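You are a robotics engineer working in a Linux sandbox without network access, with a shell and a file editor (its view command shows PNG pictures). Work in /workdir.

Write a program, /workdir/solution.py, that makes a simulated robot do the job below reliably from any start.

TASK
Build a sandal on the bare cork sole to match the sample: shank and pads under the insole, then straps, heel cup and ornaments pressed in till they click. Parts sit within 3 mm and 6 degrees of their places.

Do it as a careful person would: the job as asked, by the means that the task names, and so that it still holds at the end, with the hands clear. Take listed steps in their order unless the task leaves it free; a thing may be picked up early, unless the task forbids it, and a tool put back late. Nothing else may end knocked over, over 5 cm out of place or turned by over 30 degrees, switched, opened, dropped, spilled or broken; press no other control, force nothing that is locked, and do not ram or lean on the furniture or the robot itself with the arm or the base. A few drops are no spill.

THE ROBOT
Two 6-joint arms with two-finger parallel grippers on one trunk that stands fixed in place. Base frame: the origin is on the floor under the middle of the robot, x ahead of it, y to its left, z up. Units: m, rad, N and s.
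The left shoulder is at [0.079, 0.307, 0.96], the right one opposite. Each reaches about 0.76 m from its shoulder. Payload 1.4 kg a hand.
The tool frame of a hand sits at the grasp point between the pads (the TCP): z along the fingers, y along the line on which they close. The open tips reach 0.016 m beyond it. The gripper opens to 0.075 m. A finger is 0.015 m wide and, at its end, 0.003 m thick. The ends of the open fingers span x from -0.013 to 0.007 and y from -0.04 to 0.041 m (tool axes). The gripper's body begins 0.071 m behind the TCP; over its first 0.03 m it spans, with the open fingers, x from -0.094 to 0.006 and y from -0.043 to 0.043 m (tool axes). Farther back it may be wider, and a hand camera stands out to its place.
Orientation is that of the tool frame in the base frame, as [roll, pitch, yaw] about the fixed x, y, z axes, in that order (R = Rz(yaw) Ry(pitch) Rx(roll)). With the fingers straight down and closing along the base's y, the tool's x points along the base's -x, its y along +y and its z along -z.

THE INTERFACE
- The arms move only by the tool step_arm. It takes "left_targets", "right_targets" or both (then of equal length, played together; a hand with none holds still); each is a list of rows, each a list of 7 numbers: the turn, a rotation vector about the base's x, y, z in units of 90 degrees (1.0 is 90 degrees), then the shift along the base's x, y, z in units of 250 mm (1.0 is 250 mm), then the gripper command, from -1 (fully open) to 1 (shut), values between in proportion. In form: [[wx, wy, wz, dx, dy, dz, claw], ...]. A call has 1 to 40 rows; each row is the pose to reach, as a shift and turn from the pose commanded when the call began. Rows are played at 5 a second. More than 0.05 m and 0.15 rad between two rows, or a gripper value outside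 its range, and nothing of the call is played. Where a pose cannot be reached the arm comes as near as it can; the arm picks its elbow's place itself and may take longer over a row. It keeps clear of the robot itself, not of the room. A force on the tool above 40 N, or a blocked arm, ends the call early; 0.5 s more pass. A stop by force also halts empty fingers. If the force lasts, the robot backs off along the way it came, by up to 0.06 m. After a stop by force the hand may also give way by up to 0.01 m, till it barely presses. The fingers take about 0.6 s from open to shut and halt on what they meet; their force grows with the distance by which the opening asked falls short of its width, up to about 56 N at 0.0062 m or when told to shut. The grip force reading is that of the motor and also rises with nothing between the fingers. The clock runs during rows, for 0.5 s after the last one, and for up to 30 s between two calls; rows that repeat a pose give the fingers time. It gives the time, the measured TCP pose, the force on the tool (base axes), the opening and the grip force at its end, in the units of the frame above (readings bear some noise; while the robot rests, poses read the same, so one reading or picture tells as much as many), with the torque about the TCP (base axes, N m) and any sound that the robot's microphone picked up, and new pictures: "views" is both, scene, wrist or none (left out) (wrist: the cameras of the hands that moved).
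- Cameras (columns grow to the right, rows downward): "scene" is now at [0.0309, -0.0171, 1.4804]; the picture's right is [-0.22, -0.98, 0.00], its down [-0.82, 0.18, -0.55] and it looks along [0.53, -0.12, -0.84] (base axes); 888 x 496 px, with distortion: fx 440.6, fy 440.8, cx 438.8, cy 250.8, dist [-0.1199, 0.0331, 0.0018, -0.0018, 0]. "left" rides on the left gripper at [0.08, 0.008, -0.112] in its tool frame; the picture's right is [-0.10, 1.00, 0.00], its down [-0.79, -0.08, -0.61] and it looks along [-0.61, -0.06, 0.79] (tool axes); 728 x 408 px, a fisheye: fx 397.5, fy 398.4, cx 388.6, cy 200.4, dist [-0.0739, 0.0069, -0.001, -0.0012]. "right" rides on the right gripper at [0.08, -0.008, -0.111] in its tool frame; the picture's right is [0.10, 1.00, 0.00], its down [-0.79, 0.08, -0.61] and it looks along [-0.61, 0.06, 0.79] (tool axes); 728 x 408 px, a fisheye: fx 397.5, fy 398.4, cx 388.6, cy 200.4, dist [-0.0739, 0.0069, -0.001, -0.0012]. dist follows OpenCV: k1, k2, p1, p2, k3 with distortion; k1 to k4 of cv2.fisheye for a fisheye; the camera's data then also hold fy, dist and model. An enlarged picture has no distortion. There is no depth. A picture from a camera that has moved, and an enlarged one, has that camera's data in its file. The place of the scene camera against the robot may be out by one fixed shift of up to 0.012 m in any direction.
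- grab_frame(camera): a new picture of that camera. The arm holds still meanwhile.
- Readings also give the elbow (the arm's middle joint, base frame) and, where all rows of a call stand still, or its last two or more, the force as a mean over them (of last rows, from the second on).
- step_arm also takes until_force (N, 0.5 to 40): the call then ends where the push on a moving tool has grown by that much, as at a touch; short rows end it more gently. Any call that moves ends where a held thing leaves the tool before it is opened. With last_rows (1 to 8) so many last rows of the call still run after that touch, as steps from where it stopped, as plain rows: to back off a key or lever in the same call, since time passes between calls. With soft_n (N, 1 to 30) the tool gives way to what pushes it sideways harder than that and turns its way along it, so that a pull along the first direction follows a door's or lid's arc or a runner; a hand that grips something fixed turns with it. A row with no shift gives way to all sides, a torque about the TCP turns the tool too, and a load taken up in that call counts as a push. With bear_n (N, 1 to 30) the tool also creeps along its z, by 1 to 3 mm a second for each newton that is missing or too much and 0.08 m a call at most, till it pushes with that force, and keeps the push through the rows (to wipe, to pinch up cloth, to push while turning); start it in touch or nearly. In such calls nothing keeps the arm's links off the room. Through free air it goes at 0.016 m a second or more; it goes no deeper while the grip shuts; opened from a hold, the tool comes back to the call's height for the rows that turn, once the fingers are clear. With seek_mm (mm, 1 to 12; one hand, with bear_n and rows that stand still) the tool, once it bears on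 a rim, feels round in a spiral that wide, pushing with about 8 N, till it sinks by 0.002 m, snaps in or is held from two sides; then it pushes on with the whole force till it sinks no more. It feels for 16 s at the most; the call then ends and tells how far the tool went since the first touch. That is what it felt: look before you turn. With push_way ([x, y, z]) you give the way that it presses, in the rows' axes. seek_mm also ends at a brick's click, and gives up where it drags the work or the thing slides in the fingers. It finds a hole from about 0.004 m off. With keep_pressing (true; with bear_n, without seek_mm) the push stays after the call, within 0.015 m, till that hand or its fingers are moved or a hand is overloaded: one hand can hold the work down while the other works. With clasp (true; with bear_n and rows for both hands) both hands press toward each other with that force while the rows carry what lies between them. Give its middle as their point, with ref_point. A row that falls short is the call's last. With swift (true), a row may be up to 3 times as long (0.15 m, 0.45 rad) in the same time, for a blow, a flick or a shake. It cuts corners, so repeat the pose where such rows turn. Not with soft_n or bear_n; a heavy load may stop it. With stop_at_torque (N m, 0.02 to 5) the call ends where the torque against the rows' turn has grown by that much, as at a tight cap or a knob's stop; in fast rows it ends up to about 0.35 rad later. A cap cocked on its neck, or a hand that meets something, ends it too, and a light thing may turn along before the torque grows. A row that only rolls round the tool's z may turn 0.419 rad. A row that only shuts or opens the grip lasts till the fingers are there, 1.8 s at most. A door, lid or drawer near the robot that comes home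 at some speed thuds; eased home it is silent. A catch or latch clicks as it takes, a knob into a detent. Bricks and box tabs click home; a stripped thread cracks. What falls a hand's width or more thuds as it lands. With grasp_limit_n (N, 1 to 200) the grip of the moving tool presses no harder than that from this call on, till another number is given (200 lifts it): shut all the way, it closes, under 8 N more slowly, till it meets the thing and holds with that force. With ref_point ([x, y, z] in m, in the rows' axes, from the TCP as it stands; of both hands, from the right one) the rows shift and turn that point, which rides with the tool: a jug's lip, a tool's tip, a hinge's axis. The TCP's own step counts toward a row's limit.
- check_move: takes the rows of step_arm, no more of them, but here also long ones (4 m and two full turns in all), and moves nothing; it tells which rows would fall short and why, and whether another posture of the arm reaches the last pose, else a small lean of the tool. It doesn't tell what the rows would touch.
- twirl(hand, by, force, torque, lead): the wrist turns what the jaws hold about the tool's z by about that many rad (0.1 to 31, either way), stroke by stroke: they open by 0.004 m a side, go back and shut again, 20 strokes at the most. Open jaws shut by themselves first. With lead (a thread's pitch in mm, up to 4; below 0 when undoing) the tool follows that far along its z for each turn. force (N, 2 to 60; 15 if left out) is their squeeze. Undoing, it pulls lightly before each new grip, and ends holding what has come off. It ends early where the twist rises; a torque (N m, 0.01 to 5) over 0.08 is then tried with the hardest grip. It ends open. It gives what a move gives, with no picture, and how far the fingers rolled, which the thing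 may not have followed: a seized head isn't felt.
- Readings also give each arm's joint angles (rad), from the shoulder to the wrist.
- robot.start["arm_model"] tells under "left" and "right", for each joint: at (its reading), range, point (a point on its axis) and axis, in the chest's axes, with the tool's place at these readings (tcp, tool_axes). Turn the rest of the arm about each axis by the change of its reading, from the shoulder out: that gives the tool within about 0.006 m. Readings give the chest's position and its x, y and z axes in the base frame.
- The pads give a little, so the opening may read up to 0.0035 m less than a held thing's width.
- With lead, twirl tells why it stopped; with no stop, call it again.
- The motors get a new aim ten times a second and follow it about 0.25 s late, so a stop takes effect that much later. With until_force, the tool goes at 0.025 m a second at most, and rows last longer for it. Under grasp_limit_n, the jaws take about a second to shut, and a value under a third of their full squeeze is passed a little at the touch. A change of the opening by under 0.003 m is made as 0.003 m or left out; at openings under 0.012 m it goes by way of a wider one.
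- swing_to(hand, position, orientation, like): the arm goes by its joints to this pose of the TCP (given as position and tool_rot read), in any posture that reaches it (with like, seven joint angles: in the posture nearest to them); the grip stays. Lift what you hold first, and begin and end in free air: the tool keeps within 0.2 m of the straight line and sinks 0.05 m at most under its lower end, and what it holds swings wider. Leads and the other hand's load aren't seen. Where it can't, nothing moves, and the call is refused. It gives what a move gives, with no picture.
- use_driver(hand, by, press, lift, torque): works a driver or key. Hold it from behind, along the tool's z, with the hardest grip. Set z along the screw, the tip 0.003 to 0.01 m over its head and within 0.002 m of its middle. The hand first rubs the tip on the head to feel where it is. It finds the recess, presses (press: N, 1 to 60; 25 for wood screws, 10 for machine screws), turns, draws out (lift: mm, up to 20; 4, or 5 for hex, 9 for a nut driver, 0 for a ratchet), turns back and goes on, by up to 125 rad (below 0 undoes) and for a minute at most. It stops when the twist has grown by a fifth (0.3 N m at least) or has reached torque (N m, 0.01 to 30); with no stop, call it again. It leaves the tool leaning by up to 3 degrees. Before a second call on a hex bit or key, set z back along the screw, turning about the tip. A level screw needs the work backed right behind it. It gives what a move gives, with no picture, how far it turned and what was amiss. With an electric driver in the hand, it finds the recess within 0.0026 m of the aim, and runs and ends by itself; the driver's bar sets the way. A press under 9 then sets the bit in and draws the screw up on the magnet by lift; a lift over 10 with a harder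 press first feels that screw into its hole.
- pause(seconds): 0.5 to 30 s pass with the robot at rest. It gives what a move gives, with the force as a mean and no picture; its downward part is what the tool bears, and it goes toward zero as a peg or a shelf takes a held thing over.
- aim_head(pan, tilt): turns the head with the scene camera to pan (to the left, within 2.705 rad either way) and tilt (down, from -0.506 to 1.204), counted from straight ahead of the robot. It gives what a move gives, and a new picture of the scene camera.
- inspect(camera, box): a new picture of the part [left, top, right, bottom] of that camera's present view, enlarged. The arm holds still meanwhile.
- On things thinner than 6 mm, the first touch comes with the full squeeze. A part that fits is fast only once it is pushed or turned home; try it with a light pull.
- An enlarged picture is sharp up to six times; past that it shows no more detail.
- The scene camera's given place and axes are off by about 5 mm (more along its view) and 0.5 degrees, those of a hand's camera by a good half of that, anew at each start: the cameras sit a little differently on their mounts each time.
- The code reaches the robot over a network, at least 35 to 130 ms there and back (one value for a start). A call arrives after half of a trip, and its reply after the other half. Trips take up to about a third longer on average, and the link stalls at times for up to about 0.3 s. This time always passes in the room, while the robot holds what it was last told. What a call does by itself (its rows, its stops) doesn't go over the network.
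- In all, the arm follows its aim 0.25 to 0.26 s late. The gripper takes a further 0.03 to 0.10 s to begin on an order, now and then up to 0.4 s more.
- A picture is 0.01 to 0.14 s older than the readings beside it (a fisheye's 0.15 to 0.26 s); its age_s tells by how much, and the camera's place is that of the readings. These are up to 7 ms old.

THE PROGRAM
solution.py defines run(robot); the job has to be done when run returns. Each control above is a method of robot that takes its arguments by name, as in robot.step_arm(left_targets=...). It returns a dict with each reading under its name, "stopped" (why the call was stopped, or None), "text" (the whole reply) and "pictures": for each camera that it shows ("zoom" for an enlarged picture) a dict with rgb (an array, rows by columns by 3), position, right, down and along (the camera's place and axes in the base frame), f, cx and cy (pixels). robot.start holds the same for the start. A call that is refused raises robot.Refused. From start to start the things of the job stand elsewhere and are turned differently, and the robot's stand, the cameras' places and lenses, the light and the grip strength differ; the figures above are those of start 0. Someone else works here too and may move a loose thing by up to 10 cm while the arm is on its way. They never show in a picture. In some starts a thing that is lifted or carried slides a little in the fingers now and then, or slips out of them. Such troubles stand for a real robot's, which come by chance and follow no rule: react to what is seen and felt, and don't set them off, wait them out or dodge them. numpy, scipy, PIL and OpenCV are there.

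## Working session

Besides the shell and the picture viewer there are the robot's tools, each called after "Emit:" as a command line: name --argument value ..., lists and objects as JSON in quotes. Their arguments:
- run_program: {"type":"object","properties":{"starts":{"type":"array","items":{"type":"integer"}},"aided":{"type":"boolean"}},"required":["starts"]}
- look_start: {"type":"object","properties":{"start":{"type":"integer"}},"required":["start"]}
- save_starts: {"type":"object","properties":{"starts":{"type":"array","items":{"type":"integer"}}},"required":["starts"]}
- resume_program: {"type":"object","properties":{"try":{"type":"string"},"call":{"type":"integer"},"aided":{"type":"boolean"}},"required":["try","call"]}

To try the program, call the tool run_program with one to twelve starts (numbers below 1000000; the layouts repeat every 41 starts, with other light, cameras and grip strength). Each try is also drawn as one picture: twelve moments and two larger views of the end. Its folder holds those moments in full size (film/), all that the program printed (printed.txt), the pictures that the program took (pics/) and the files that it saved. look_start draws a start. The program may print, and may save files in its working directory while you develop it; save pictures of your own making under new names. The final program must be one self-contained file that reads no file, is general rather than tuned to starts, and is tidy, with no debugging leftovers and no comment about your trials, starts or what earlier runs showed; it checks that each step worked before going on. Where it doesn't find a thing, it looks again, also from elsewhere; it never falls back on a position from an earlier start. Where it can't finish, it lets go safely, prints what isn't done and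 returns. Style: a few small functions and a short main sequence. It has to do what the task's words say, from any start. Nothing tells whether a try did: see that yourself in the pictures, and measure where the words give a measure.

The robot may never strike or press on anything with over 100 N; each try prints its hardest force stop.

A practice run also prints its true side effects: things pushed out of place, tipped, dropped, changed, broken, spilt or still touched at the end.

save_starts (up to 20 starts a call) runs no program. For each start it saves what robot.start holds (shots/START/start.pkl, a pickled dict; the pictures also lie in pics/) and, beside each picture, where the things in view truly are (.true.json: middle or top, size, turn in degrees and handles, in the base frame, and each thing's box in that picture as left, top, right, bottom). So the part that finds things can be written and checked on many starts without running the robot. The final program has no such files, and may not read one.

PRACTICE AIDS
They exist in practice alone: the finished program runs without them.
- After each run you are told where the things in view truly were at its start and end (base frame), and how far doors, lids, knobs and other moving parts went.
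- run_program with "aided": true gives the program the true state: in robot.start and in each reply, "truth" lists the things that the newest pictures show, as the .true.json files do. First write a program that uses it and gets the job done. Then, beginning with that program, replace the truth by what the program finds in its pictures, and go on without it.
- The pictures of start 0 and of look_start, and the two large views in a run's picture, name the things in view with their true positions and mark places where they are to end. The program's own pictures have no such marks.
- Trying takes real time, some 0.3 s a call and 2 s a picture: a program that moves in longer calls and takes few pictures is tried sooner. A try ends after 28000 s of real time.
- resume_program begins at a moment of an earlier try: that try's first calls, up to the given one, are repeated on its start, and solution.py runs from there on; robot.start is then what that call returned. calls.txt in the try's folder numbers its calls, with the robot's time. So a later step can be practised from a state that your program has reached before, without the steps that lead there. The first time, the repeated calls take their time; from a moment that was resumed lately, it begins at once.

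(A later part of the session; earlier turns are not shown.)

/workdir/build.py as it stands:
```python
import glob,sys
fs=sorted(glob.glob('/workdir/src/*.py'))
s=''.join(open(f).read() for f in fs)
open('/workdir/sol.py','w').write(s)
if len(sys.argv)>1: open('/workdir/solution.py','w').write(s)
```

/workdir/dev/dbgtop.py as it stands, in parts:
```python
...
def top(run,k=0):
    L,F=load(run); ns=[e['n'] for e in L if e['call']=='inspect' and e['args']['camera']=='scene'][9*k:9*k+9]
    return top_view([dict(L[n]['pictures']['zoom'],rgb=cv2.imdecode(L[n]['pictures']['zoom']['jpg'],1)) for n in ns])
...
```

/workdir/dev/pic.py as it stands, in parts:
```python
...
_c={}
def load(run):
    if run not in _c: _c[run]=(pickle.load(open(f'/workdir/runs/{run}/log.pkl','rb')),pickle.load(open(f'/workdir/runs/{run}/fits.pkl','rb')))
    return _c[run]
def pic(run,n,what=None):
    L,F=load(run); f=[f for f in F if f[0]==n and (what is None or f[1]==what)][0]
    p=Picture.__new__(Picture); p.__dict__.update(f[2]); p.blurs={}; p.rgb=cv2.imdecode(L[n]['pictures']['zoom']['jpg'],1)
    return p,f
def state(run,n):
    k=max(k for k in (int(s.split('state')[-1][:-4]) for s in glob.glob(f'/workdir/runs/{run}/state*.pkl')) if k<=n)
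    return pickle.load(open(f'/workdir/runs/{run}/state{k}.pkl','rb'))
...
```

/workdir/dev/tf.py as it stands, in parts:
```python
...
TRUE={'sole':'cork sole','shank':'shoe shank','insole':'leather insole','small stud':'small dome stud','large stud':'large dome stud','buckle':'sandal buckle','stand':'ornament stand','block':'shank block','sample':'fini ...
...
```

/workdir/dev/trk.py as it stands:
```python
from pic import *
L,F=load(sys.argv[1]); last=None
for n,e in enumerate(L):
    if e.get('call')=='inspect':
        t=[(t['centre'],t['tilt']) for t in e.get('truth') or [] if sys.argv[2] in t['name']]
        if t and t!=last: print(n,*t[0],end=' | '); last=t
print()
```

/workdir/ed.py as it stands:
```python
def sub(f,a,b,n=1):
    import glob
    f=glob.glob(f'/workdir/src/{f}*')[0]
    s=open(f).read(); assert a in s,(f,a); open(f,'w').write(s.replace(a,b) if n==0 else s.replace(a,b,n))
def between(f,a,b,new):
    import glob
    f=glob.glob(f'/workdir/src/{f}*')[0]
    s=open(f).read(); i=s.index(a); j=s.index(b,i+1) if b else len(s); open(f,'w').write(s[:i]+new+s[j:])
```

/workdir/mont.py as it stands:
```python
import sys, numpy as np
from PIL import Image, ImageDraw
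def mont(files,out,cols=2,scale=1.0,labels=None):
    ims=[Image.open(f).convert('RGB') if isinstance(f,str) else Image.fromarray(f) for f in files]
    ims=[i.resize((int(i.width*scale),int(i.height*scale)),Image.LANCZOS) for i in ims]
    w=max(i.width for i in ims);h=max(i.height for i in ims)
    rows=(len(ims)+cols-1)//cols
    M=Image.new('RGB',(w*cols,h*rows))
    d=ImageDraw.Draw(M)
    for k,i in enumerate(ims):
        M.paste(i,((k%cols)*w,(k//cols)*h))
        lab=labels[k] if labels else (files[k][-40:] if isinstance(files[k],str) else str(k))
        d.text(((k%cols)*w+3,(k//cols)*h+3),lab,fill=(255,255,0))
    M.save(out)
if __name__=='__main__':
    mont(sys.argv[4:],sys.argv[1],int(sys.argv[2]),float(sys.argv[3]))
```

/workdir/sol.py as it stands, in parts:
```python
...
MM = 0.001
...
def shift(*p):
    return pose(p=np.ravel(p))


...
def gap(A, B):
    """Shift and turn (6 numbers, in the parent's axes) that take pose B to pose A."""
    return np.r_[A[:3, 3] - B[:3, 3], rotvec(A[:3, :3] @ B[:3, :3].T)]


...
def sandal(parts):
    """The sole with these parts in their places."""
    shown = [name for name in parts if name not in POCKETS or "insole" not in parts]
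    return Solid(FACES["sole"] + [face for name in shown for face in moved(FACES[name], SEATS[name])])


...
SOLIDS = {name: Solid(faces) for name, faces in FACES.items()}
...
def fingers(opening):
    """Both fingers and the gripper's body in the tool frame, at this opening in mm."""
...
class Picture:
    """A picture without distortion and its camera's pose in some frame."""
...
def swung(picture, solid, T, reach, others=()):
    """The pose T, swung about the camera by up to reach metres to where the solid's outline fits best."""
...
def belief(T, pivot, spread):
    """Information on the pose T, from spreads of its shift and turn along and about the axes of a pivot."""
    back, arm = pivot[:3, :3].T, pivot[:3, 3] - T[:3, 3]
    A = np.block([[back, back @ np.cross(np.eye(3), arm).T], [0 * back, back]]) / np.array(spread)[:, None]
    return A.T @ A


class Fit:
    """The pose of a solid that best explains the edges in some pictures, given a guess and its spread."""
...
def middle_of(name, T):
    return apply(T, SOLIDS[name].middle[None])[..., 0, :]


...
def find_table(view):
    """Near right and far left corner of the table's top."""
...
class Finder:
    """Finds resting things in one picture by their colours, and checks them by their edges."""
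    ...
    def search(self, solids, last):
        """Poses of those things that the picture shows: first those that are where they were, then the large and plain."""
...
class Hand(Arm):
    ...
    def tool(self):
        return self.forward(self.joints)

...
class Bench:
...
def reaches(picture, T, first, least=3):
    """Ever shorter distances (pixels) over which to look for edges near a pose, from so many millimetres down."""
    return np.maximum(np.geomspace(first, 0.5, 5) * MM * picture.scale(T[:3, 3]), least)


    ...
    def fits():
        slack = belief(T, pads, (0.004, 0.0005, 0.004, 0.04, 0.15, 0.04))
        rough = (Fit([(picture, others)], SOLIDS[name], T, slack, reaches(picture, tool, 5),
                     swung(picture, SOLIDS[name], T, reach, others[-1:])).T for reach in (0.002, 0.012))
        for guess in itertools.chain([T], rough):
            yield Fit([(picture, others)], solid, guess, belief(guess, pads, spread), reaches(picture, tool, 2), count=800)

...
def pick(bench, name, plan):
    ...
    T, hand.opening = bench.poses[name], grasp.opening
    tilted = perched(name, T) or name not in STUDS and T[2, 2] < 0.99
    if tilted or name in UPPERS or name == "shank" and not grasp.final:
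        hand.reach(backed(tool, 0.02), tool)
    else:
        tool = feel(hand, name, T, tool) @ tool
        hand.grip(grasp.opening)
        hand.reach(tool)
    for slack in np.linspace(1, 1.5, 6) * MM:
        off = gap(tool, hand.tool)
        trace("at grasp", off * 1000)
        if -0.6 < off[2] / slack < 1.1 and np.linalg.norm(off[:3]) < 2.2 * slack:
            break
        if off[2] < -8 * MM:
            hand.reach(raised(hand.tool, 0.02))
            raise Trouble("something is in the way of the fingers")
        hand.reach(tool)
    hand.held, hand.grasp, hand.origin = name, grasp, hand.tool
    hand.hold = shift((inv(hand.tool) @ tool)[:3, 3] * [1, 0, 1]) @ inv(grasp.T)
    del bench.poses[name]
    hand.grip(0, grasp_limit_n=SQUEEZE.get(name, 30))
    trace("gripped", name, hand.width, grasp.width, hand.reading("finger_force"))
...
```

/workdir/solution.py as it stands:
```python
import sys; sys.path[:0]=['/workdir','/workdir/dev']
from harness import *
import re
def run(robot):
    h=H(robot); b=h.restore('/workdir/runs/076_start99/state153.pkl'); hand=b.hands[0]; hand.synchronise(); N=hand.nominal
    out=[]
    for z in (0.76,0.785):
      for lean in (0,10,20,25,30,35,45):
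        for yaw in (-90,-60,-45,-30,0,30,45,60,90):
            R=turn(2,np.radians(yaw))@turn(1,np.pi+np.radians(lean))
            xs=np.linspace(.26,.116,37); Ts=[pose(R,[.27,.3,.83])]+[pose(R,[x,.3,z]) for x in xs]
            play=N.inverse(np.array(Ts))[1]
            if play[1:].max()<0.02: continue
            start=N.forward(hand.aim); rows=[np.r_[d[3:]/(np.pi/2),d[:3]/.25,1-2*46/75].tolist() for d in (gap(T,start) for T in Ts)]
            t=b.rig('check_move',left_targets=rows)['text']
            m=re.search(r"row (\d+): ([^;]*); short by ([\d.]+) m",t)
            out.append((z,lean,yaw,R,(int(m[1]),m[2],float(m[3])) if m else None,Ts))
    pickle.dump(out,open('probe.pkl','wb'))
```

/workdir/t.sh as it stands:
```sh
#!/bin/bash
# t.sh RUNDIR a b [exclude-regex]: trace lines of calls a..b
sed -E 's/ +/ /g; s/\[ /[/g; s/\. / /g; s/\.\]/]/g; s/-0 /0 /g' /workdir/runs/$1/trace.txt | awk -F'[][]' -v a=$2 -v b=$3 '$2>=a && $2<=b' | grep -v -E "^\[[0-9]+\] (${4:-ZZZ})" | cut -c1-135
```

```bash
cd /workdir && python3 - <<'E'
from ed import *
sub('80',"""    for slack in np.linspace(1, 1.5, 6) * MM:
""","""    for slack, above in zip(np.linspace(1, 1.5, 6) * MM, np.array([8, 5, 3, 3, 3, 3]) * MM):
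""")
sub('80',"if off[2] < -8 * MM:","if off[2] < -above:")
E
python3 build.py; ./t.sh 076_start98 55 82 | head -40; ./t.sh 076_start100 340 430 "at grasp|aim|sole|pressed|hold" | head -60
```

```text
[58] residuals [0.9 1 1 0.7 0.8 0.5]
[58] sole [0.7 0.1 0 ] sample [0.9 -1.1 -0.6] insole [0.4 -0.7 0 ] forefo [1.7 -1.5 0.5] buckle [-3.7 -0.3 0.3] heel p [-0.7 0.6 0.5] s
[58] CHECKPOINT calibrated t 126.8 wall 193
[60] shank l q 0.45 n 452 [-13.8 3.7 0.9 0 0 0.6]
[60] TROUBLE the shank is not where it was
[63] insole l q 0.98 n 398 [-4 2.4 3.2 1.1 0 0.6]
[63] forefoot pad l q 0.92 n 232 [-5.4 3.4 -0.5 0 0 -0.5]
[63] scan [21.8 45.7 74 ] {}
[78] shank l q 0.39 n 500 [-13.6 -15.3 0.2 0 -0.1 0.5]
[78] TROUBLE the shank is not where it was
[80] insole l q 0.97 n 389 [0.6 0.1 3.8 0.7 0 0.1]
[80] forefoot pad l q 0.91 n 230 [0.5 0.6 -0.3 0.1 0 0.3]
[80] scan [21.8 45.7 74 ] {}
[82] insole l q 1.00 n 144 [-1.9 -0.6 -0.5 0 -0.1 0 ]
[82] forefoot pad l q 0.92 n 150 [-1.7 0.5 -0.2 -0.1 -0.1 0.7]
[82] scan [26.8 52.3 74 ] {}
[341] BUILT wide strap TRUE [-0.6 0.1 -0.1] yaw 0.0 tilt 0
[341] CHECKPOINT wide strap t 637.5 wall 691
[343] instep strap r q 0.71 n 476 [0.1 3.5 -1.4 -0.4 0.8 -0.6]
[343] buckle r q 0.00 n 0 [0 0 0 0 0 0]
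[343] stand r q 0.98 n 90 [-7.1 2.8 -0.1 -0.2 0 0.6]
[343] large stud r q 0.96 n 379 [-3.7 2.8 -0.9 0 0.1 -0.1]
[345] instep strap r q 0.70 n 479 [0.6 1.3 0.7 0.7 1.1 -0.2]
[348] gripped instep strap 2.5 3.4348281269548018 31.9
[353] put down [0.2 -0.8 -0.8 -2.8 -2.7 -1 ]
[360] instep strap l q 0.48 n 342 [4.3 -15.3 2.2 -0.3 0.5 -0.2]
[360] TROUBLE the instep strap is not where it was
[365] heel cup r q 0.90 n 328 [1.6 -1.6 -1.7 0.4 1.1 2.8]
[365] large stud r q 0.95 n 326 [9.2 -3.6 0.4 0 -0.1 0 ]
[365] small stud r q 0.95 n 248 [1.3 -0.2 -0.1 0 0 -0.1]
[365] scan [26 -26.4 74 ] {'instep strap': array([264., -231., 750])}
[367] instep strap r q 0.78 n 419 [-1.2 0.5 0.8 1.9 2.6 0.5]
[367] heel cup r q 0.91 n 446 [-1.1 1.1 -0.2 -0.4 0.9 -0.8]
[367] small stud r q 0.98 n 366 [1.3 1.7 -1.2 0 0.1 0.1]
[369] instep strap r q 0.55 n 388 [-0.1 -0.4 -0.1 -0.4 -1.2 -0.3]
[371] gripped instep strap 4.3 7.222564355834667 32.0
[377] put down [3.8 6.8 5.4 17.4 -12.2 0.6]
[384] instep strap l q 0.14 n 236 [-15.9 14.7 -0.5 0 0 -2.2]
[384] TROUBLE the instep strap is not where it was
[387] scan [32.3 19.3 74 ] {}
[390] scan [27.5 10.7 74 ] {}
[393] scan [27.5 29.1 74 ] {}
[395] sample l q 0.76 n 163 [3 -1.5 0.3 0.1 -0.1 -0.6]
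[395] scan [47.5 10.7 74 ] {}
[397] scan [47.5 29.1 74 ] {}
[401] heel cup r q 0.66 n 73 [-3.2 2 -0.3 -0.3 -0.3 0 ]
[401] small stud r q 0.00 n 0 [0 0 0 0 0 0]
[401] scan [27.5 -7.7 74 ] {}
[405] scan [27.5 47.5 74 ] {}
[410] sample r q 0.78 n 191 [-1.7 0.9 0.1 -0.2 -0.6 0.3]
[410] small stud r q 0.96 n 382 [3.3 0.4 -0.7 0 0 0 ]
[410] scan [47.5 -7.7 74 ] {}
[414] scan [47.5 47.5 74 ] {}
[417] buckle r q 0.00 n 0 [0 0 0 0 0 0]
[417] stand r q 0.98 n 101 [-5.5 5.6 -0.4 -0.1 -0.1 1.2]
[417] heel cup r q 0.84 n 408 [-5.1 4.5 -4.2 0.2 1.8 -0.2]
[417] large stud r q 0.94 n 384 [-7.4 6.6 -0.5 0 0 0.1]
[417] small stud r q 0.97 n 377 [-9.4 3.3 -0.6 0 0 0.1]
[417] scan [27.5 -26.1 74 ] {}
[419] buckle r q 0.77 n 222 [-7.2 0 -1.9 0.2 -0.1 -0.4]
[419] stand r q 0.89 n 337 [2.3 -2.2 1.6 0.3 0.3 -0.3]
[419] sign r q 0.59 n 500 [-4.3 -0.7 -0.5 0.6 0.1 0.1]
[419] heel cup r q 0.96 n 452 [-0.4 -1 -2.6 0.5 0.7 -0.7]
[419] large stud r q 0.95 n 415 [2.7 -2.6 -0.1 0 -0.1 0.1]
[419] small stud r q 0.99 n 381 [2.4 -1.5 -0.7 0 0 -0.2]
[419] scan [47.5 -26.1 74 ] {}
[422] stand r q 0.94 n 78 [-3.6 -3.8 -0.2 -0.1 0.1 -0.1]
[422] heel cup r q 0.00 n 0 [0 0 0 0 0 0]
[422] large stud r q 0.95 n 382 [-3.8 -4.3 -0.5 -0.1 0 -0.1]
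[422] scan [27.5 -44.5 74 ] {}
[424] buckle r q 0.72 n 394 [2.2 -4.6 -2 -0.3 0.1 -2.3]
[424] stand r q 0.93 n 368 [3.1 -2.4 -5.6 -1.2 -0.1 -0.4]
[424] large stud r q 0.83 n 18 [0.2 -0.5 0 0 0 0 ]
[424] scan [47.5 -44.5 74 ] {}
[424] TROUBLE the instep strap is nowhere to be seen
[429] scan [32.2 19.3 74 ] {'instep strap': array([322., 232., 759])}
```

```bash
cd /workdir && python3 mont.py v/m.png 3 0.55 runs/076_start98/f0060_shank.jpg runs/076_start98/f0078_shank.jpg runs/076_start100/f0345_instep_strap.jpg runs/076_start100/f0360_instep_strap.jpg runs/076_start100/f0369_instep_strap.jpg runs/076_start100/f0384_instep_strap.jpg; cd dev; python3 trk.py 076_start100 "instep strap" | head -20; python3 trk.py 076_start98 "shoe shank" | head; cd ..; ./t.sh 076_start100 346 384 "heel|stud|stand" | head -30
```

```text
8 [0.238, -0.377, 0.753] 90 | 350 [0.241, -0.377, 0.778] 90 | 352 [0.264, -0.23, 0.771] 91 | 360 [0.263, -0.228, 0.753] 90 | 373 [0.264, -0.229, 0.776] 90 | 376 [0.32, 0.184, 0.793] 15 | 384 [0.32, 0.229, 0.759] 79 | 440 [0.318, 0.228, 0.788] 79 | 442 [0.355, 0.48, 0.792] 2 | 449 [0.354, 0.483, 0.778] 0 | 455 [0.356, 0.481, 0.802] 2 | 458 [0.371, 0.033, 0.827] 2 | 460 [0.374, 0.033, 0.814] 2 | 462 [0.376, 0.031, 0.815] 1 | 465 [0.375, 0.033, 0.804] 1 | 477 [0.375, 0.033, 0.802] 0 | 523 [0.374, 0.033, 0.802] 0 | 639 [0.374, 0.032, 0.802] 0 | 
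7 [0.482, 0.245, 0.755] 0 | 102 [0.484, 0.244, 0.781] 1 | 105 [0.355, 0.074, 0.785] 1 | 107 [0.355, 0.072, 0.78] 1 | 109 [0.356, 0.072, 0.78] 1 | 111 [0.353, 0.075, 0.774] 1 | 115 [0.353, 0.075, 0.768] 0 | 491 [0.352, 0.074, 0.768] 0 | 532 [0.351, 0.075, 0.768] 0 | 541 [0.35, 0.075, 0.768] 0 | 
[346] at grasp [2.8 1.2 0 2.4 -3.8 -1.8]
[347] at grasp [2.1 0.2 0.2 1.3 -2.8 2.9]
[348] gripped instep strap 2.5 3.4348281269548018 31.9
[350] hold instep strap r q 0.92 n 671 [0.4 0.1 0.6 -0.5 -0.6 -0.1]
[352] hold instep strap r q 0.94 n 673 [0 0 -0.1 0.1 0.1 0 ]
[353] put down [0.2 -0.8 -0.8 -2.8 -2.7 -1 ]
[360] instep strap l q 0.48 n 342 [4.3 -15.3 2.2 -0.3 0.5 -0.2]
[360] TROUBLE the instep strap is not where it was
[365] large stud r q 0.95 n 326 [9.2 -3.6 0.4 0 -0.1 0 ]
[365] small stud r q 0.95 n 248 [1.3 -0.2 -0.1 0 0 -0.1]
[365] scan [26 -26.4 74 ] {'instep strap': array([264., -231., 750])}
[367] instep strap r q 0.78 n 419 [-1.2 0.5 0.8 1.9 2.6 0.5]
[367] small stud r q 0.98 n 366 [1.3 1.7 -1.2 0 0.1 0.1]
[369] instep strap r q 0.55 n 388 [-0.1 -0.4 -0.1 -0.4 -1.2 -0.3]
[370] at grasp [0.1 -0.4 0.2 -0.3 -2.2 3.4]
[371] gripped instep strap 4.3 7.222564355834667 32.0
[373] hold instep strap r q 0.91 n 567 [1.3 0.6 0.4 -1.9 -0.6 0.5]
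[376] hold instep strap r q 0.94 n 518 [-1.4 -1.7 -2 -5.5 3.1 0.1]
[377] put down [3.8 6.8 5.4 17.4 -12.2 0.6]
[384] instep strap l q 0.14 n 236 [-15.9 14.7 -0.5 0 0 -2.2]
[384] TROUBLE the instep strap is not where it was
```

View /workdir/v/m.png

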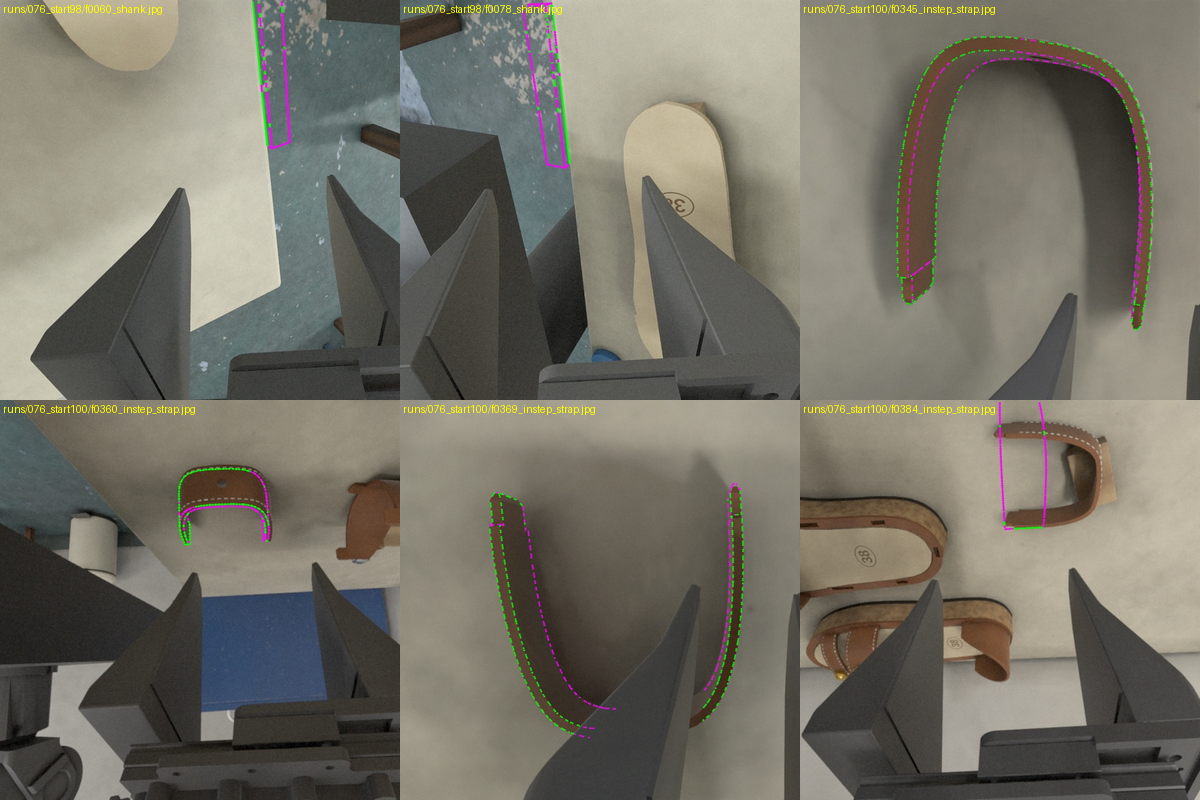

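```bash
cd /workdir && cat src/40_find.py; cat dev/tfind.py dev/dbgtop.py
```

```text
# ---------------------------------------------------------------- finding things on the table

TABLE_Z, TABLE_SIZE = 0.74, np.array([0.42, 1.2])
TILTS = {**dict.fromkeys(PADS, (0, 90)), **dict.fromkeys(ARCHES, (90, 0, 180)), "heel cup": (90, 0, -148),
         "small stud": (0, 43, 90, 140, 180), "large stud": (0, 32, 90, 180), "buckle": (0, 90, 180)}
SUPPORTS = {"shank": ("block", 0.012), "insole": ("rest", 0.014), "buckle": ("stand", 0.018)}
STUDS = ("small stud", "large stud")
ROUND = ("heel pad", *STUDS)
SEARCH_ORDER = (("sole",), ("sample",), ("insole", "buckle", "shank", *PADS), ("stand",), ("sign",),
                ("heel cup", *ARCHES), ("large stud", "small stud"))
REVERSIBLE = ("shank", "forefoot pad", "buckle", *ARCHES)
PROPS = [np.eye(3), *turn(0, [-0.45, 0.45]), *turn(1, [-0.45, 0.45])]


def lying(name, tilt, x=0.0, y=0.0, yaw=0.0, level=0.0, prop=PROPS[0]):
    """Pose of a thing that rests, tilted by so many degrees and perhaps propped up, with its middle over (x, y)."""
    solid, R = SOLIDS[name], prop @ turn(0, np.radians(tilt))
    base = np.r_[(R @ solid.middle)[:2], (solid.points @ R[2]).min()]
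    return pose(turn(2, yaw), [x, y, TABLE_Z + level]) @ pose(R, -base)


def middle_of(name, T):
    return apply(T, SOLIDS[name].middle[None])[..., 0, :]


def top_of(name, T):
    """The middle of a part's upper face."""
    points = SOLIDS[name].skin[0]
    return (T @ shift(0, 0, points[np.hypot(*points.T[:2]) < 0.003, 2].max()))[:3, 3]


def lowest(name, T):
    """Height of a thing's lowest point over the table."""
    return apply(T, SOLIDS[name].points)[:, 2].min() - TABLE_Z


def tilt_of(T):
    return np.degrees(np.arccos(np.clip(T[2, 2], -1, 1)))


def settled(name, T):
    """The resting pose that is nearest to T."""
    x, y, _ = middle_of(name, T)
    tilt = -tilt_of(T) if name == "heel cup" and T[2, 1] < 0 else tilt_of(T)
    tilt = min(TILTS.get(name, (0,)), key=lambda t: abs(t - tilt))
    yaw = np.arctan2(T[0, 2], -T[1, 2]) if 0 < tilt < 180 else np.arctan2(T[1, 0], T[0, 0])
    return lying(name, tilt, x, y, yaw, min(levels_of(name), key=lambda level: abs(level - lowest(name, T))))


def afloat(name, T):
    """The pose T, raised if it seems to be sunk into the table."""
    return raised(T, max(0, -lowest(name, T)))


def perched(name, T):
    """Whether a part lies on or against another thing."""
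    rest = settled(name, T)
    heights = np.sort(apply(np.array([afloat(name, T), rest]), SOLIDS[name].points)[..., 2])
    return name in SEATS and (np.abs(heights[0] - heights[1]).max() > 0.007 or abs(tilt_of(T) - tilt_of(rest)) > 12)


def unseated(name, T, seat_pose):
    """The farthest that a point of the part lies from its place; a round part may be turned."""
    off = gap(T, seat_pose) * [1, 1, 1, 1, 1, name not in ROUND]
    return np.linalg.norm(off[:3] + np.cross(off[3:], SOLIDS[name].points @ T[:3, :3].T), axis=1).max()


def twins_of(name):
    """Turns that leave a part looking the same."""
    count = 24 if name in ROUND else 2 if name in REVERSIBLE else 1
    return pose(turn(2, np.arange(count) * 2 * np.pi / count))


def levels_of(name):
    return (SUPPORTS[name][1], 0.0) if name in SUPPORTS else (0.0,)


def yaws_of(name, tilt, step):
    if name == "sign" or name in ROUND and tilt % 180 == 0:
        return np.zeros(1)
    return np.arange(0, np.pi if name in REVERSIBLE and tilt % 180 == 0 else 2 * np.pi, np.radians(step))


def top_view(shots, size=0.0006):
    """One picture, looking straight down, from several that were taken from the same place."""
    first = Picture(shots[0])
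    eye, R = first.T[:3, 3], np.array([[0, -1, 0], [-1, 0, 0], [0, 0, -1.0]])
    f, centre = (eye[2] - TABLE_Z) / size, (np.array([0.9, 0.92]) - eye[1::-1]) / size
    rgb = np.zeros((int(0.82 / size), int(1.7 / size), 3), np.uint8)
    back = np.linalg.inv([[f, 0, centre[0] - 0.5], [0, f, centre[1] - 0.5], [0, 0, 1]])
    for p in map(Picture, shots):
        warp = np.array([[p.f, 0, p.centre[0]], [0, p.f, p.centre[1]], [0, 0, 1]]) @ p.T[:3, :3].T @ R @ back
        cv2.warpPerspective(p.rgb, warp, rgb.shape[1::-1], rgb, cv2.INTER_LINEAR | cv2.WARP_INVERSE_MAP,
                            cv2.BORDER_TRANSPARENT)
    return Picture({"rgb": rgb, "f": f, "cx": centre[0], "cy": centre[1]}, pose(R, eye))


def ground(picture, pixels, height=TABLE_Z):
    """Where the rays of these pixels come down to that height."""
    rays = np.concatenate([(pixels - picture.centre) / picture.f, np.ones(pixels.shape[:-1] + (1,))], -1)
    rays = rays @ picture.T[:3, :3].T
    return picture.T[:3, 3] + rays * (height - picture.T[2, 3]) / np.minimum(rays[..., 2:], -1e-3)


def find_table(view):
    """Near right and far left corner of the table's top."""
    step = 0.004
    grid = np.stack(np.meshgrid(np.arange(0.1, 0.92, step), np.arange(-0.9, 1.0, step), [TABLE_Z], indexing="ij"), -1)[:, :, 0]
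    tones = view.read(view.pixels(grid), 1.5)
    central = (np.abs(grid[..., 0] - 0.48) < 0.1) & (np.abs(grid[..., 1]) < 0.4)
    off = np.linalg.norm((tones - np.median(tones[central], axis=0)) * [0.2, 1, 1], axis=-1)
    deep, wide = np.rint(TABLE_SIZE / step).astype(int)
    weights = np.repeat([-4, 0, 1, 4], [8, 3, deep - 8, 8])[:, None] * np.ones(wide)
    sums = cv2.matchTemplate(np.exp(-(off / 0.06) ** 2).astype(np.float32), weights.astype(np.float32), cv2.TM_CCORR)
    row, column = np.unravel_index(sums.argmax(), sums.shape)
    light = np.median(tones[:, column:column + wide, 0], axis=1)
    near_far = np.clip(row + 11 + deep + np.arange(-4, 12), 0, len(light) - 1)
    shadow = near_far[(light - ndimage.median_filter(light, 7))[near_far].argmin()]
    corner = np.array([grid[shadow, 0, 0] - step - TABLE_SIZE[0], grid[0, column, 1]])
    return np.array([corner, corner + TABLE_SIZE])


class Finder:
    """Finds resting things in one picture by their colours, and checks them by their edges."""

    def __init__(self, picture, table, known=()):
        self.picture, self.others, self.close = picture, [], bool(known)
        self.shrink = max(1, round(0.0012 * picture.f / (picture.T[2, 3] - TABLE_Z)))
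        tones = picture.tones(0.8)[::self.shrink, ::self.shrink]
        spots = ground(picture, np.indices(tones.shape[1::-1]).T * self.shrink)[..., :2]
        self.on_table = ((spots > table[0] - 0.01) & (spots < table[1])).all(-1)
        self.open = ((spots > table[0] - 0.03) & (spots < table[1] + [0.07, 0.02])).all(-1)
        self.shown, self.level = np.full(self.open.shape, TABLE, np.uint8), np.zeros(self.open.shape)
        for solid, T in known:
            self.explain(solid, T)
        self.tones, self.unlike = tones - np.median(tones[self.on_table & self.open], axis=0), {}
        if self.close:
            near = {m: ndimage.binary_dilation(self.shown == m, iterations=3) for m in np.unique(self.shown)}
            expected = np.any([where & ((self.match(m) > 0.55) | (m == FINGER)) for m, where in near.items()], 0)
            self.open |= ndimage.binary_dilation(self.shown != TABLE, iterations=2) & ~expected

    def match(self, material):
        """How much each pixel is like this material: 1 if alike, 0 if no more so than the table."""
        if material not in self.unlike:
            weights = np.array([0.6 if material in (BLACK, CARD) else 0.25, 1, 1], np.float32)
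            apart = np.linalg.norm(TONES[material] * weights) if material not in (TABLE, MIRROR) else np.float32(1e-6)
            self.unlike[material] = np.linalg.norm((self.tones - TONES[material]) * weights, axis=-1) / apart
        return np.clip(1.3 * (1 - self.unlike[material]), 0, 1)

    def pattern(self, solid, T, cells=26):
        """Pixels of a grid over the solid and the material that each shows, and pixels all round it."""
        pixels = self.picture.pixels(apply(T, solid.points))
        pitch = np.ptp(pixels, axis=0).prod() ** 0.5 / cells
        grid = np.stack(np.meshgrid(*map(np.arange, pixels.min(0) - 3 * pitch, pixels.max(0) + 3 * pitch, [pitch] * 2)), -1)
        rays = (grid.reshape(-1, 2) - self.picture.centre) / self.picture.f
        face = solid.hit(inv(self.picture.T) @ T, rays)[1].reshape(grid.shape[:2])
        ring = ndimage.binary_dilation(face >= 0, iterations=3) & ~ndimage.binary_dilation(face >= 0)
        return grid[face >= 0] / self.shrink, solid.material[face[face >= 0]], grid[ring] / self.shrink

    def poses_at(self, name, peak):
        """Poses in which a thing may lie at this place in the picture."""
        level = self.level[tuple(slice(max(0, i - 6), i + 7) for i in peak)].max() * self.close
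        tilts = TILTS.get(name, (0,))[:None if self.close else 1 + (name in UPPERS)]
        floors = [level] if level else levels_of(name)[:1 + self.close]
        props = PROPS if level and name in SEATS and name not in STUDS else PROPS[:1]
        for tilt, floor, prop in itertools.product(tilts, floors, props):
            x, y, _ = ground(self.picture, peak[::-1] * self.shrink, middle_of(name, lying(name, tilt, level=floor, prop=prop))[2])
            yield from (lying(name, tilt, x, y, yaw, floor, prop) for yaw in yaws_of(name, tilt, 12))

    def guesses(self, name, solid):
        """Likely poses of a thing, by colour alone, each with its score."""
        centre = ground(self.picture, np.argwhere(self.on_table).mean(0)[::-1] * self.shrink)
        shares = np.bincount(self.pattern(solid, lying(name, 0, *centre[:2]))[1])
        radius = solid.radius * self.picture.f / (self.picture.T[2, 3] - TABLE_Z) / self.shrink
        maps = {m: cv2.GaussianBlur(self.match(m) * self.open, (0, 0), radius / 25) for m in np.unique(solid.material)}
        own = np.max([maps[m] for m in np.flatnonzero(shares > 0.15 * shares.sum())], axis=0)
        heat = cv2.GaussianBlur(own * self.on_table, (0, 0), radius / 2.5)
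        peaks = np.argwhere((heat == ndimage.maximum_filter(heat, int(radius) + 1)) & (heat > 0.03))
        steps = np.linspace(-0.6, 0.6, 17) * radius
        shifts = np.stack(np.meshgrid(steps, steps), -1).reshape(-1, 1, 2)
        for peak in sorted(peaks, key=lambda p: -heat[tuple(p)])[:3 if self.close else 5]:
            for T in self.poses_at(name, peak):
                inside, materials, ring = self.pattern(solid, T)
                score = sum(sample(maps[m], inside[materials == m] + shifts).sum(1) for m in np.unique(materials))
                score = (score - 0.7 * sample(own, ring + shifts).sum(1)) / len(inside)
                middle = middle_of(name, T)
                spot = ground(self.picture, (peak[::-1] + shifts[score.argmax(), 0]) * self.shrink, middle[2])
                yield score.max(), shift(spot - middle) @ T

    def check(self, name, solid, guess, askew=False):
        height, lean = (0.01, 0.2) if askew or perched(name, guess) else (0.002, 0.01)
        prior = belief(guess, shift(middle_of(name, guess)), [0.01, 0.01, height, lean, lean, 0.2])
        reaches = (12, 8) * (1 + askew) + (5, 5 if self.close and name in STUDS else 3)
        return Fit([(self.picture, self.others)], solid, guess, prior, reaches, count=250)

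    def find(self, name, solid):
        """A score from 0 to 1 and the best pose for a thing. A part that fits poorly may have rolled or be leaning."""
        ranked = sorted(self.guesses(name, solid), key=lambda guess: -guess[0])
        tilts, best = [round(tilt_of(T)) for _, T in ranked], (0, None)
        guesses = [guess for i, guess in enumerate(ranked) if i < (12 if self.close else 5) or tilts.index(tilts[i]) == i]
        for askew in (False, True):
            if not askew or best[0] < 0.6 and (name == "heel cup" or self.close and name in SEATS):
                fits = [(min(1, score / 0.5), self.check(name, solid, T, askew)) for score, T in guesses if score > 0.2 + 0.2 * askew]
                best = max([best] + [(share * fit.quality * (fit.seen > 60) - 0.1 * askew, fit.T) for share, fit in fits],
                           key=lambda found: found[0])
        return best

    def search(self, solids, last):
        """Poses of those things that the picture shows: first those that are where they were, then the large and plain."""
        fits = {name: self.check(name, solid, last[name]) for name, solid in solids.items() if name in last}
        poses = {name: fit.T for name, fit in fits.items() if fit.quality > 0.65}
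        for name, T in poses.items():
            self.explain(solids[name], T)
        for group in SEARCH_ORDER:
            found = {name: self.find(name, solids[name]) for name in group if name in solids and name not in poses}
            while found and max(score for score, _ in found.values()) > (0.58 if self.close else 0.4):
                name = max(found, key=lambda n: found[n][0])
                poses[name] = found.pop(name)[1]
                self.explain(solids[name], poses[name])
                for other, (_, T) in found.items():
                    if T is not None and np.linalg.norm(middle_of(other, T) - middle_of(name, poses[name])) < 0.05:
                        found[other] = self.find(other, solids[other])
            for name in set(found) & set(last) - set(SEATS):
                self.explain(solids[name], last[name])
        return poses

    def explain(self, solid, T):
        """Leaves the pixels of a thing that was found out of further searches, and notes what they should show."""
        self.others.append((solid, T))
        points, materials = apply(T, solid.skin[0]), solid.skin[1]
        order = np.argsort(-points @ self.picture.T[:3, 2])
        order = order[self.picture.shows(points[order], self.shrink)]
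        where = tuple(np.rint(self.picture.pixels(points[order]) / self.shrink).astype(int).T[::-1])
        self.shown[where], self.level[where] = materials[order], (points[order, 2] - TABLE_Z) * (materials[order] != FINGER)
        self.open &= cv2.dilate(self.shown, np.ones((4, 4), np.uint8)) == TABLE
from dbgfind import *
from dbgtop import top
from tf import TRUE
import time
for a in sys.argv[1:]:
    run,n,name=a.split(':'); n=int(n); t=time.time()
    p,st,tool,width=setup(run,n)
    known=[(sandal(st['built']) if k=='sole' else SOLIDS[k],T) for k,T in st['poses'].items() if k!=name and np.linalg.norm(T[:3,3]-tool[:3,3])<.35]+[(fingers(round(width,1)),tool)]
    s,T=Finder(p,st['table'],known).find(name,SOLIDS[name])
    print(a,round(s,2),None if T is None else (middle_of(name,T)*1e3,round(tilt_of(T)),perched(name,T)),round(time.time()-t,1),'s')
from pic import *
def top(run,k=0):
    L,F=load(run); ns=[e['n'] for e in L if e['call']=='inspect' and e['args']['camera']=='scene'][9*k:9*k+9]
    return top_view([dict(L[n]['pictures']['zoom'],rgb=cv2.imdecode(L[n]['pictures']['zoom']['jpg'],1)) for n in ns])
if __name__=='__main__':
    v=top(sys.argv[1],int(sys.argv[2])); t=find_table(v); print(t)
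    im=v.rgb.copy(); px=v.pixels(np.c_[t,[TABLE_Z]*2]).astype(int); cv2.rectangle(im,tuple(px[0]),tuple(px[1]),(255,0,0),2)
    cv2.imwrite('/workdir/v/m.png',cv2.resize(im,None,fx=.48,fy=.48,interpolation=cv2.INTER_AREA)[...,::-1])
```

```bash
cd /workdir && cat > dev/tsurvey.py <<'E'
from dbgtop import *
import dbgtop, pic as P, os
from tf import TRUE
from multiprocessing import Pool
def one(run):
    f=f'/workdir/v/top_{run}.pkl'
    if not os.path.exists(f):
        v=top(run,0); L,F=load(run); tr={}
        for e in L[:18]:
            for t in e.get('truth') or []: tr[t['name']]=t
        d={k:x for k,x in v.__dict__.items() if k not in('rgb','blurs')}
        pickle.dump((d,cv2.imencode('.jpg',v.rgb,[1,97,cv2.IMWRITE_JPEG_SAMPLING_FACTOR,cv2.IMWRITE_JPEG_SAMPLING_FACTOR_444])[1],tr),open(f,'wb')); P._c.clear()
    d,jpg,tr=pickle.load(open(f,'rb')); v=Picture.__new__(Picture); v.__dict__.update(d); v.blurs={}; v.rgb=cv2.imdecode(jpg,1)
    table=find_table(v); names=("sole","sample","stand","sign",*SEATS)
    found=Finder(v,table).search({n:sandal(()) if n=='sole' else SOLIDS[n] for n in names},{})
    out=[]
    for n in names:
        k=[x for kk,x in tr.items() if kk.startswith(TRUE.get(n,n))]
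        if n not in found: out.append('-'+n)
        elif k and np.linalg.norm((middle_of(n,found[n])-k[0]['centre'])[:2])>.025: out.append(f"!{n}@{(middle_of(n,found[n])[:2]-table[0]).round(3)}")
    return run,out
if __name__=='__main__':
    runs=[os.path.basename(r) for p in sys.argv[1:] for r in sorted(glob.glob(f'/workdir/runs/{p}*')) if os.path.exists(r+'/fits.pkl')]
    with Pool(2) as pool:
        for run,out in pool.imap(one,runs):
            if out: print(run,out,flush=True)
    print(len(runs),'runs')
E
cd dev; time python3 tsurvey.py 063 075 076
```

```text
063_start41 ['!buckle@[0.302 0.211]']
063_start58 ['-heel pad']
075_start85 ['-large stud']
076_start100 ['!shank@[-0.001  0.745]']
076_start97 ['!shank@[0.    0.679]']
076_start98 ['!shank@[0.011 0.993]', '-toe strap', '-instep strap']
076_start99 ['!shank@[0.008 0.63 ]', '-heel pad', '-large stud']
24 runs
real	3m29.957s
user	6m43.008s
sys	0m5.250s
```

```bash
cd /workdir && python3 - <<'E'
from ed import *
sub('40',"""        self.open = ((spots > table[0] - 0.03)""","""        self.inland = self.on_table & (spots > table[0] + 0.025).all(-1)
        self.open = ((spots > table[0] - 0.03)""")
sub('40',"""        heat = cv2.GaussianBlur(own * self.on_table, (0, 0), radius / 2.5)""","""        heat = cv2.GaussianBlur(own * (self.inland if name == "shank" else self.on_table), (0, 0), radius / 2.5)""")
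E
python3 build.py; cd dev; time python3 tsurvey.py 076_start100 076_start9[789]; python3 dbgtop.py 076_start98 0
```

```text
076_start98 ['-toe strap', '-instep strap']
076_start99 ['-heel pad', '-large stud']
4 runs
[[ 0.172 -0.544]
 [ 0.592  0.656]]
real	0m37.222s
user	1m5.567s
sys	0m1.330s
```

View /workdir/v/m.png

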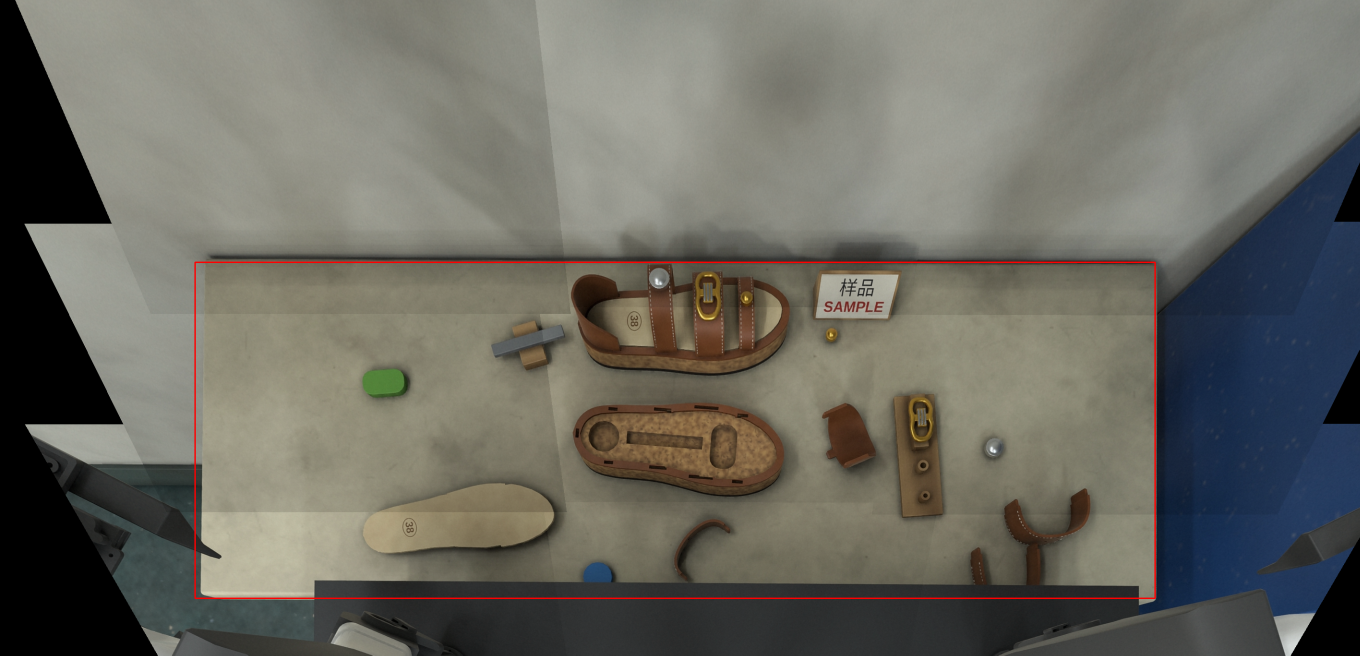

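```bash
cd /workdir && cat dev/dbgfind.py | head -30; cat > dev/dbg100.py <<'E'
from pic import *
import sol
run,n,name='076_start100',360,'instep strap'
p,f=pic(run,n); known=f[4]; tool,width=f[5:7]; st=state(run,n)
others=[(sandal(st['built']) if k=='sole' else SOLIDS[k],T) for k,T in st['poses'].items() if k!=name and np.linalg.norm(T[:3,3]-tool[:3,3])<.35]+[(fingers(round(width,1)),tool)]
solid=SOLIDS[name]; eye=p.T[:3,3]; own=middle_of(name,known); print(eye,own,np.linalg.norm(own-eye))
for h,roll in ((.002,.012),(.005,.15),(.01,.03)):
  for far in (.88,.92,.96,1,1.04):
    reach=.025; T=known; weights=np.array([reach,reach,2*h])**-2
    ray=middle_of(name,swung(p,solid,T,reach,others[-1:]))-eye
    start=shift(eye+far*ray*((weights*ray)@(own-eye))/((weights*ray)@ray)-own)@T
    fit=Fit([(p,others)],solid,T,belief(T,shift(own),[.01,.01,h,roll,roll,.1]),reaches(p,T,3.5,3),start)
    print(h,far,round(fit.quality,2),gap(fit.T,T)*[1e3,1e3,1e3,57,57,57])
E
cd dev; python3 dbg100.py; cat ../src/30_vision.py | sed -n '/^class Fit/,$p'
```

```text
import sys; sys.path[:0]=['/workdir','/workdir/dev']
from pic import *
import sol
def setup(run,n):
    L,F=load(run); st=state(run,n); rd={}
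    for e in L[:n+1]: rd.update({k:v for k,v in e.items() if k!='pictures'})
    side=L[n]['args']['camera']; d=st['hands'][side=='right']
    h=Hand.__new__(Hand); h.__dict__.update(d); h.nominal=Arm(side); h.rig=type('R',(),{'readings':rd})
    z=dict(L[n]['pictures']['zoom']); z['rgb']=cv2.imdecode(z['jpg'],1)
    return Picture(z,h.tool@h.mount),st,h.tool,h.width
if __name__=='__main__':
    run,n,name=sys.argv[1],int(sys.argv[2]),sys.argv[3]
    p,st,tool,width=setup(run,n)
    known=[(sandal(st['built']) if k=='sole' else SOLIDS[k],T) for k,T in st['poses'].items() if k!=name and np.linalg.norm(T[:3,3]-tool[:3,3])<.35]+[(fingers(round(width,1)),tool)]
    F=Finder(p,st['table'],known)
    g=sorted(F.guesses(name,SOLIDS[name]),key=lambda g:-g[0])
    print(len(g))
    for s,T in g[:12]:
        fit=F.check(name,SOLIDS[name],T); print(round(s,2),middle_of(name,T)*1e3,round(tilt_of(T)),'q',round(fit.quality,2),fit.seen,middle_of(name,fit.T)*1e3)
    m=F.match(LEATHER if name in UPPERS else SOLIDS[name].material[0])
    ims=[cv2.resize(p.rgb,m.shape[::-1]),np.dstack([m*255]*3).astype(np.uint8),np.dstack([F.open*255,F.on_table*255,F.open*0]).astype(np.uint8)]
    from mont import mont; mont(ims,'/workdir/v/m.png',3,420/m.shape[0])
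[ 0.275 -0.029  0.864] [ 0.26  -0.226  0.753] 0.22693655928573972
0.002 0.88 0.83 [ 5.658 -7.685  5.11  -0.609  0.09  -0.771]
0.002 0.92 0.82 [ 5.657 -7.685  5.115 -0.612  0.089 -0.769]
0.002 0.96 0.53 [  4.85  -12.504   3.557   0.121   0.187  -0.679]
0.002 1 0.5 [  4.407 -15.104   2.324  -0.314   0.427  -0.19 ]
0.002 1.04 0.5 [  4.383 -15.137   2.264  -0.281   0.465  -0.204]
0.005 0.88 0.82 [ 5.702 -7.409  5.63  -0.881  0.163 -0.674]
0.005 0.92 0.82 [ 5.705 -7.415  5.615 -0.874  0.147 -0.675]
0.005 0.96 0.82 [ 5.711 -7.397  5.613 -0.863  0.158 -0.649]
0.005 1 0.54 [  6.936 -11.465   6.662  -1.922  -0.352   2.139]
0.005 1.04 0.55 [  6.927 -11.399   6.68   -1.903  -0.35    2.095]
0.01 0.88 0.35 [ 7.596  5.423 10.389  0.825 -0.116  2.656]
0.01 0.92 0.82 [ 5.707 -7.397  5.615 -0.862  0.159 -0.674]
0.01 0.96 0.81 [ 5.705 -7.408  5.603 -0.859  0.15  -0.685]
0.01 1 0.82 [ 5.704 -7.417  5.597 -0.859  0.147 -0.687]
0.01 1.04 0.62 [ 6.242 -8.573  5.003  1.368 -0.136  0.426]
class Fit:
    """The pose of a solid that best explains the edges in some pictures, given a guess and its spread."""

    def __init__(self, views, solid, guess, spread, reaches=(16, 8, 4, 3), start=None, count=500):
        self.T = guess if start is None else start
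        prior = np.diag(1 / np.square(spread)) if np.ndim(spread) == 1 else spread
        self.quality, self.info, self.seen = 0.0, prior, 0
        for reach in reaches:
            outlines = [(p, Outline(p, solid, self.T, others, count)) for p, others in views]
            outlines = [(p, o) for p, o in outlines if len(o.points)]
            if sum(len(o.points) for _, o in outlines) < 15:
                self.quality = 0.0
                return
            J = np.concatenate([slopes(p, o, self.T) for p, o in outlines])
            offset, power = np.concatenate([o.measure(p, reach) for p, o in outlines], axis=1)
            plain = np.concatenate([o.plain for _, o in outlines])
            density = np.concatenate([np.full(len(o.points), min(1, o.spacing / 12)) for _, o in outlines])
            trust = np.clip(power / 0.6, 0, 1) ** 2 * np.where(plain, 0.3, 1) * density
            d, pull = np.zeros(6), gap(guess, self.T)
            for scale in reach * np.geomspace(0.6, 0.2, 6):
                w = trust / (1 + ((offset - J @ d) / scale) ** 2) ** 2 / (0.7 * scale) ** 2
                self.info = J.T @ (w[:, None] * J) + prior
                d = np.linalg.solve(self.info, J.T @ (w * offset) + prior @ pull)
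            self.T = nudged(self.T, d)
            good = (np.abs(offset - J @ d) < reach / 2) & (power > 0.3)
            self.quality, self.seen = np.average(good, weights=np.where(plain, 0.1, 1)), len(good)
```

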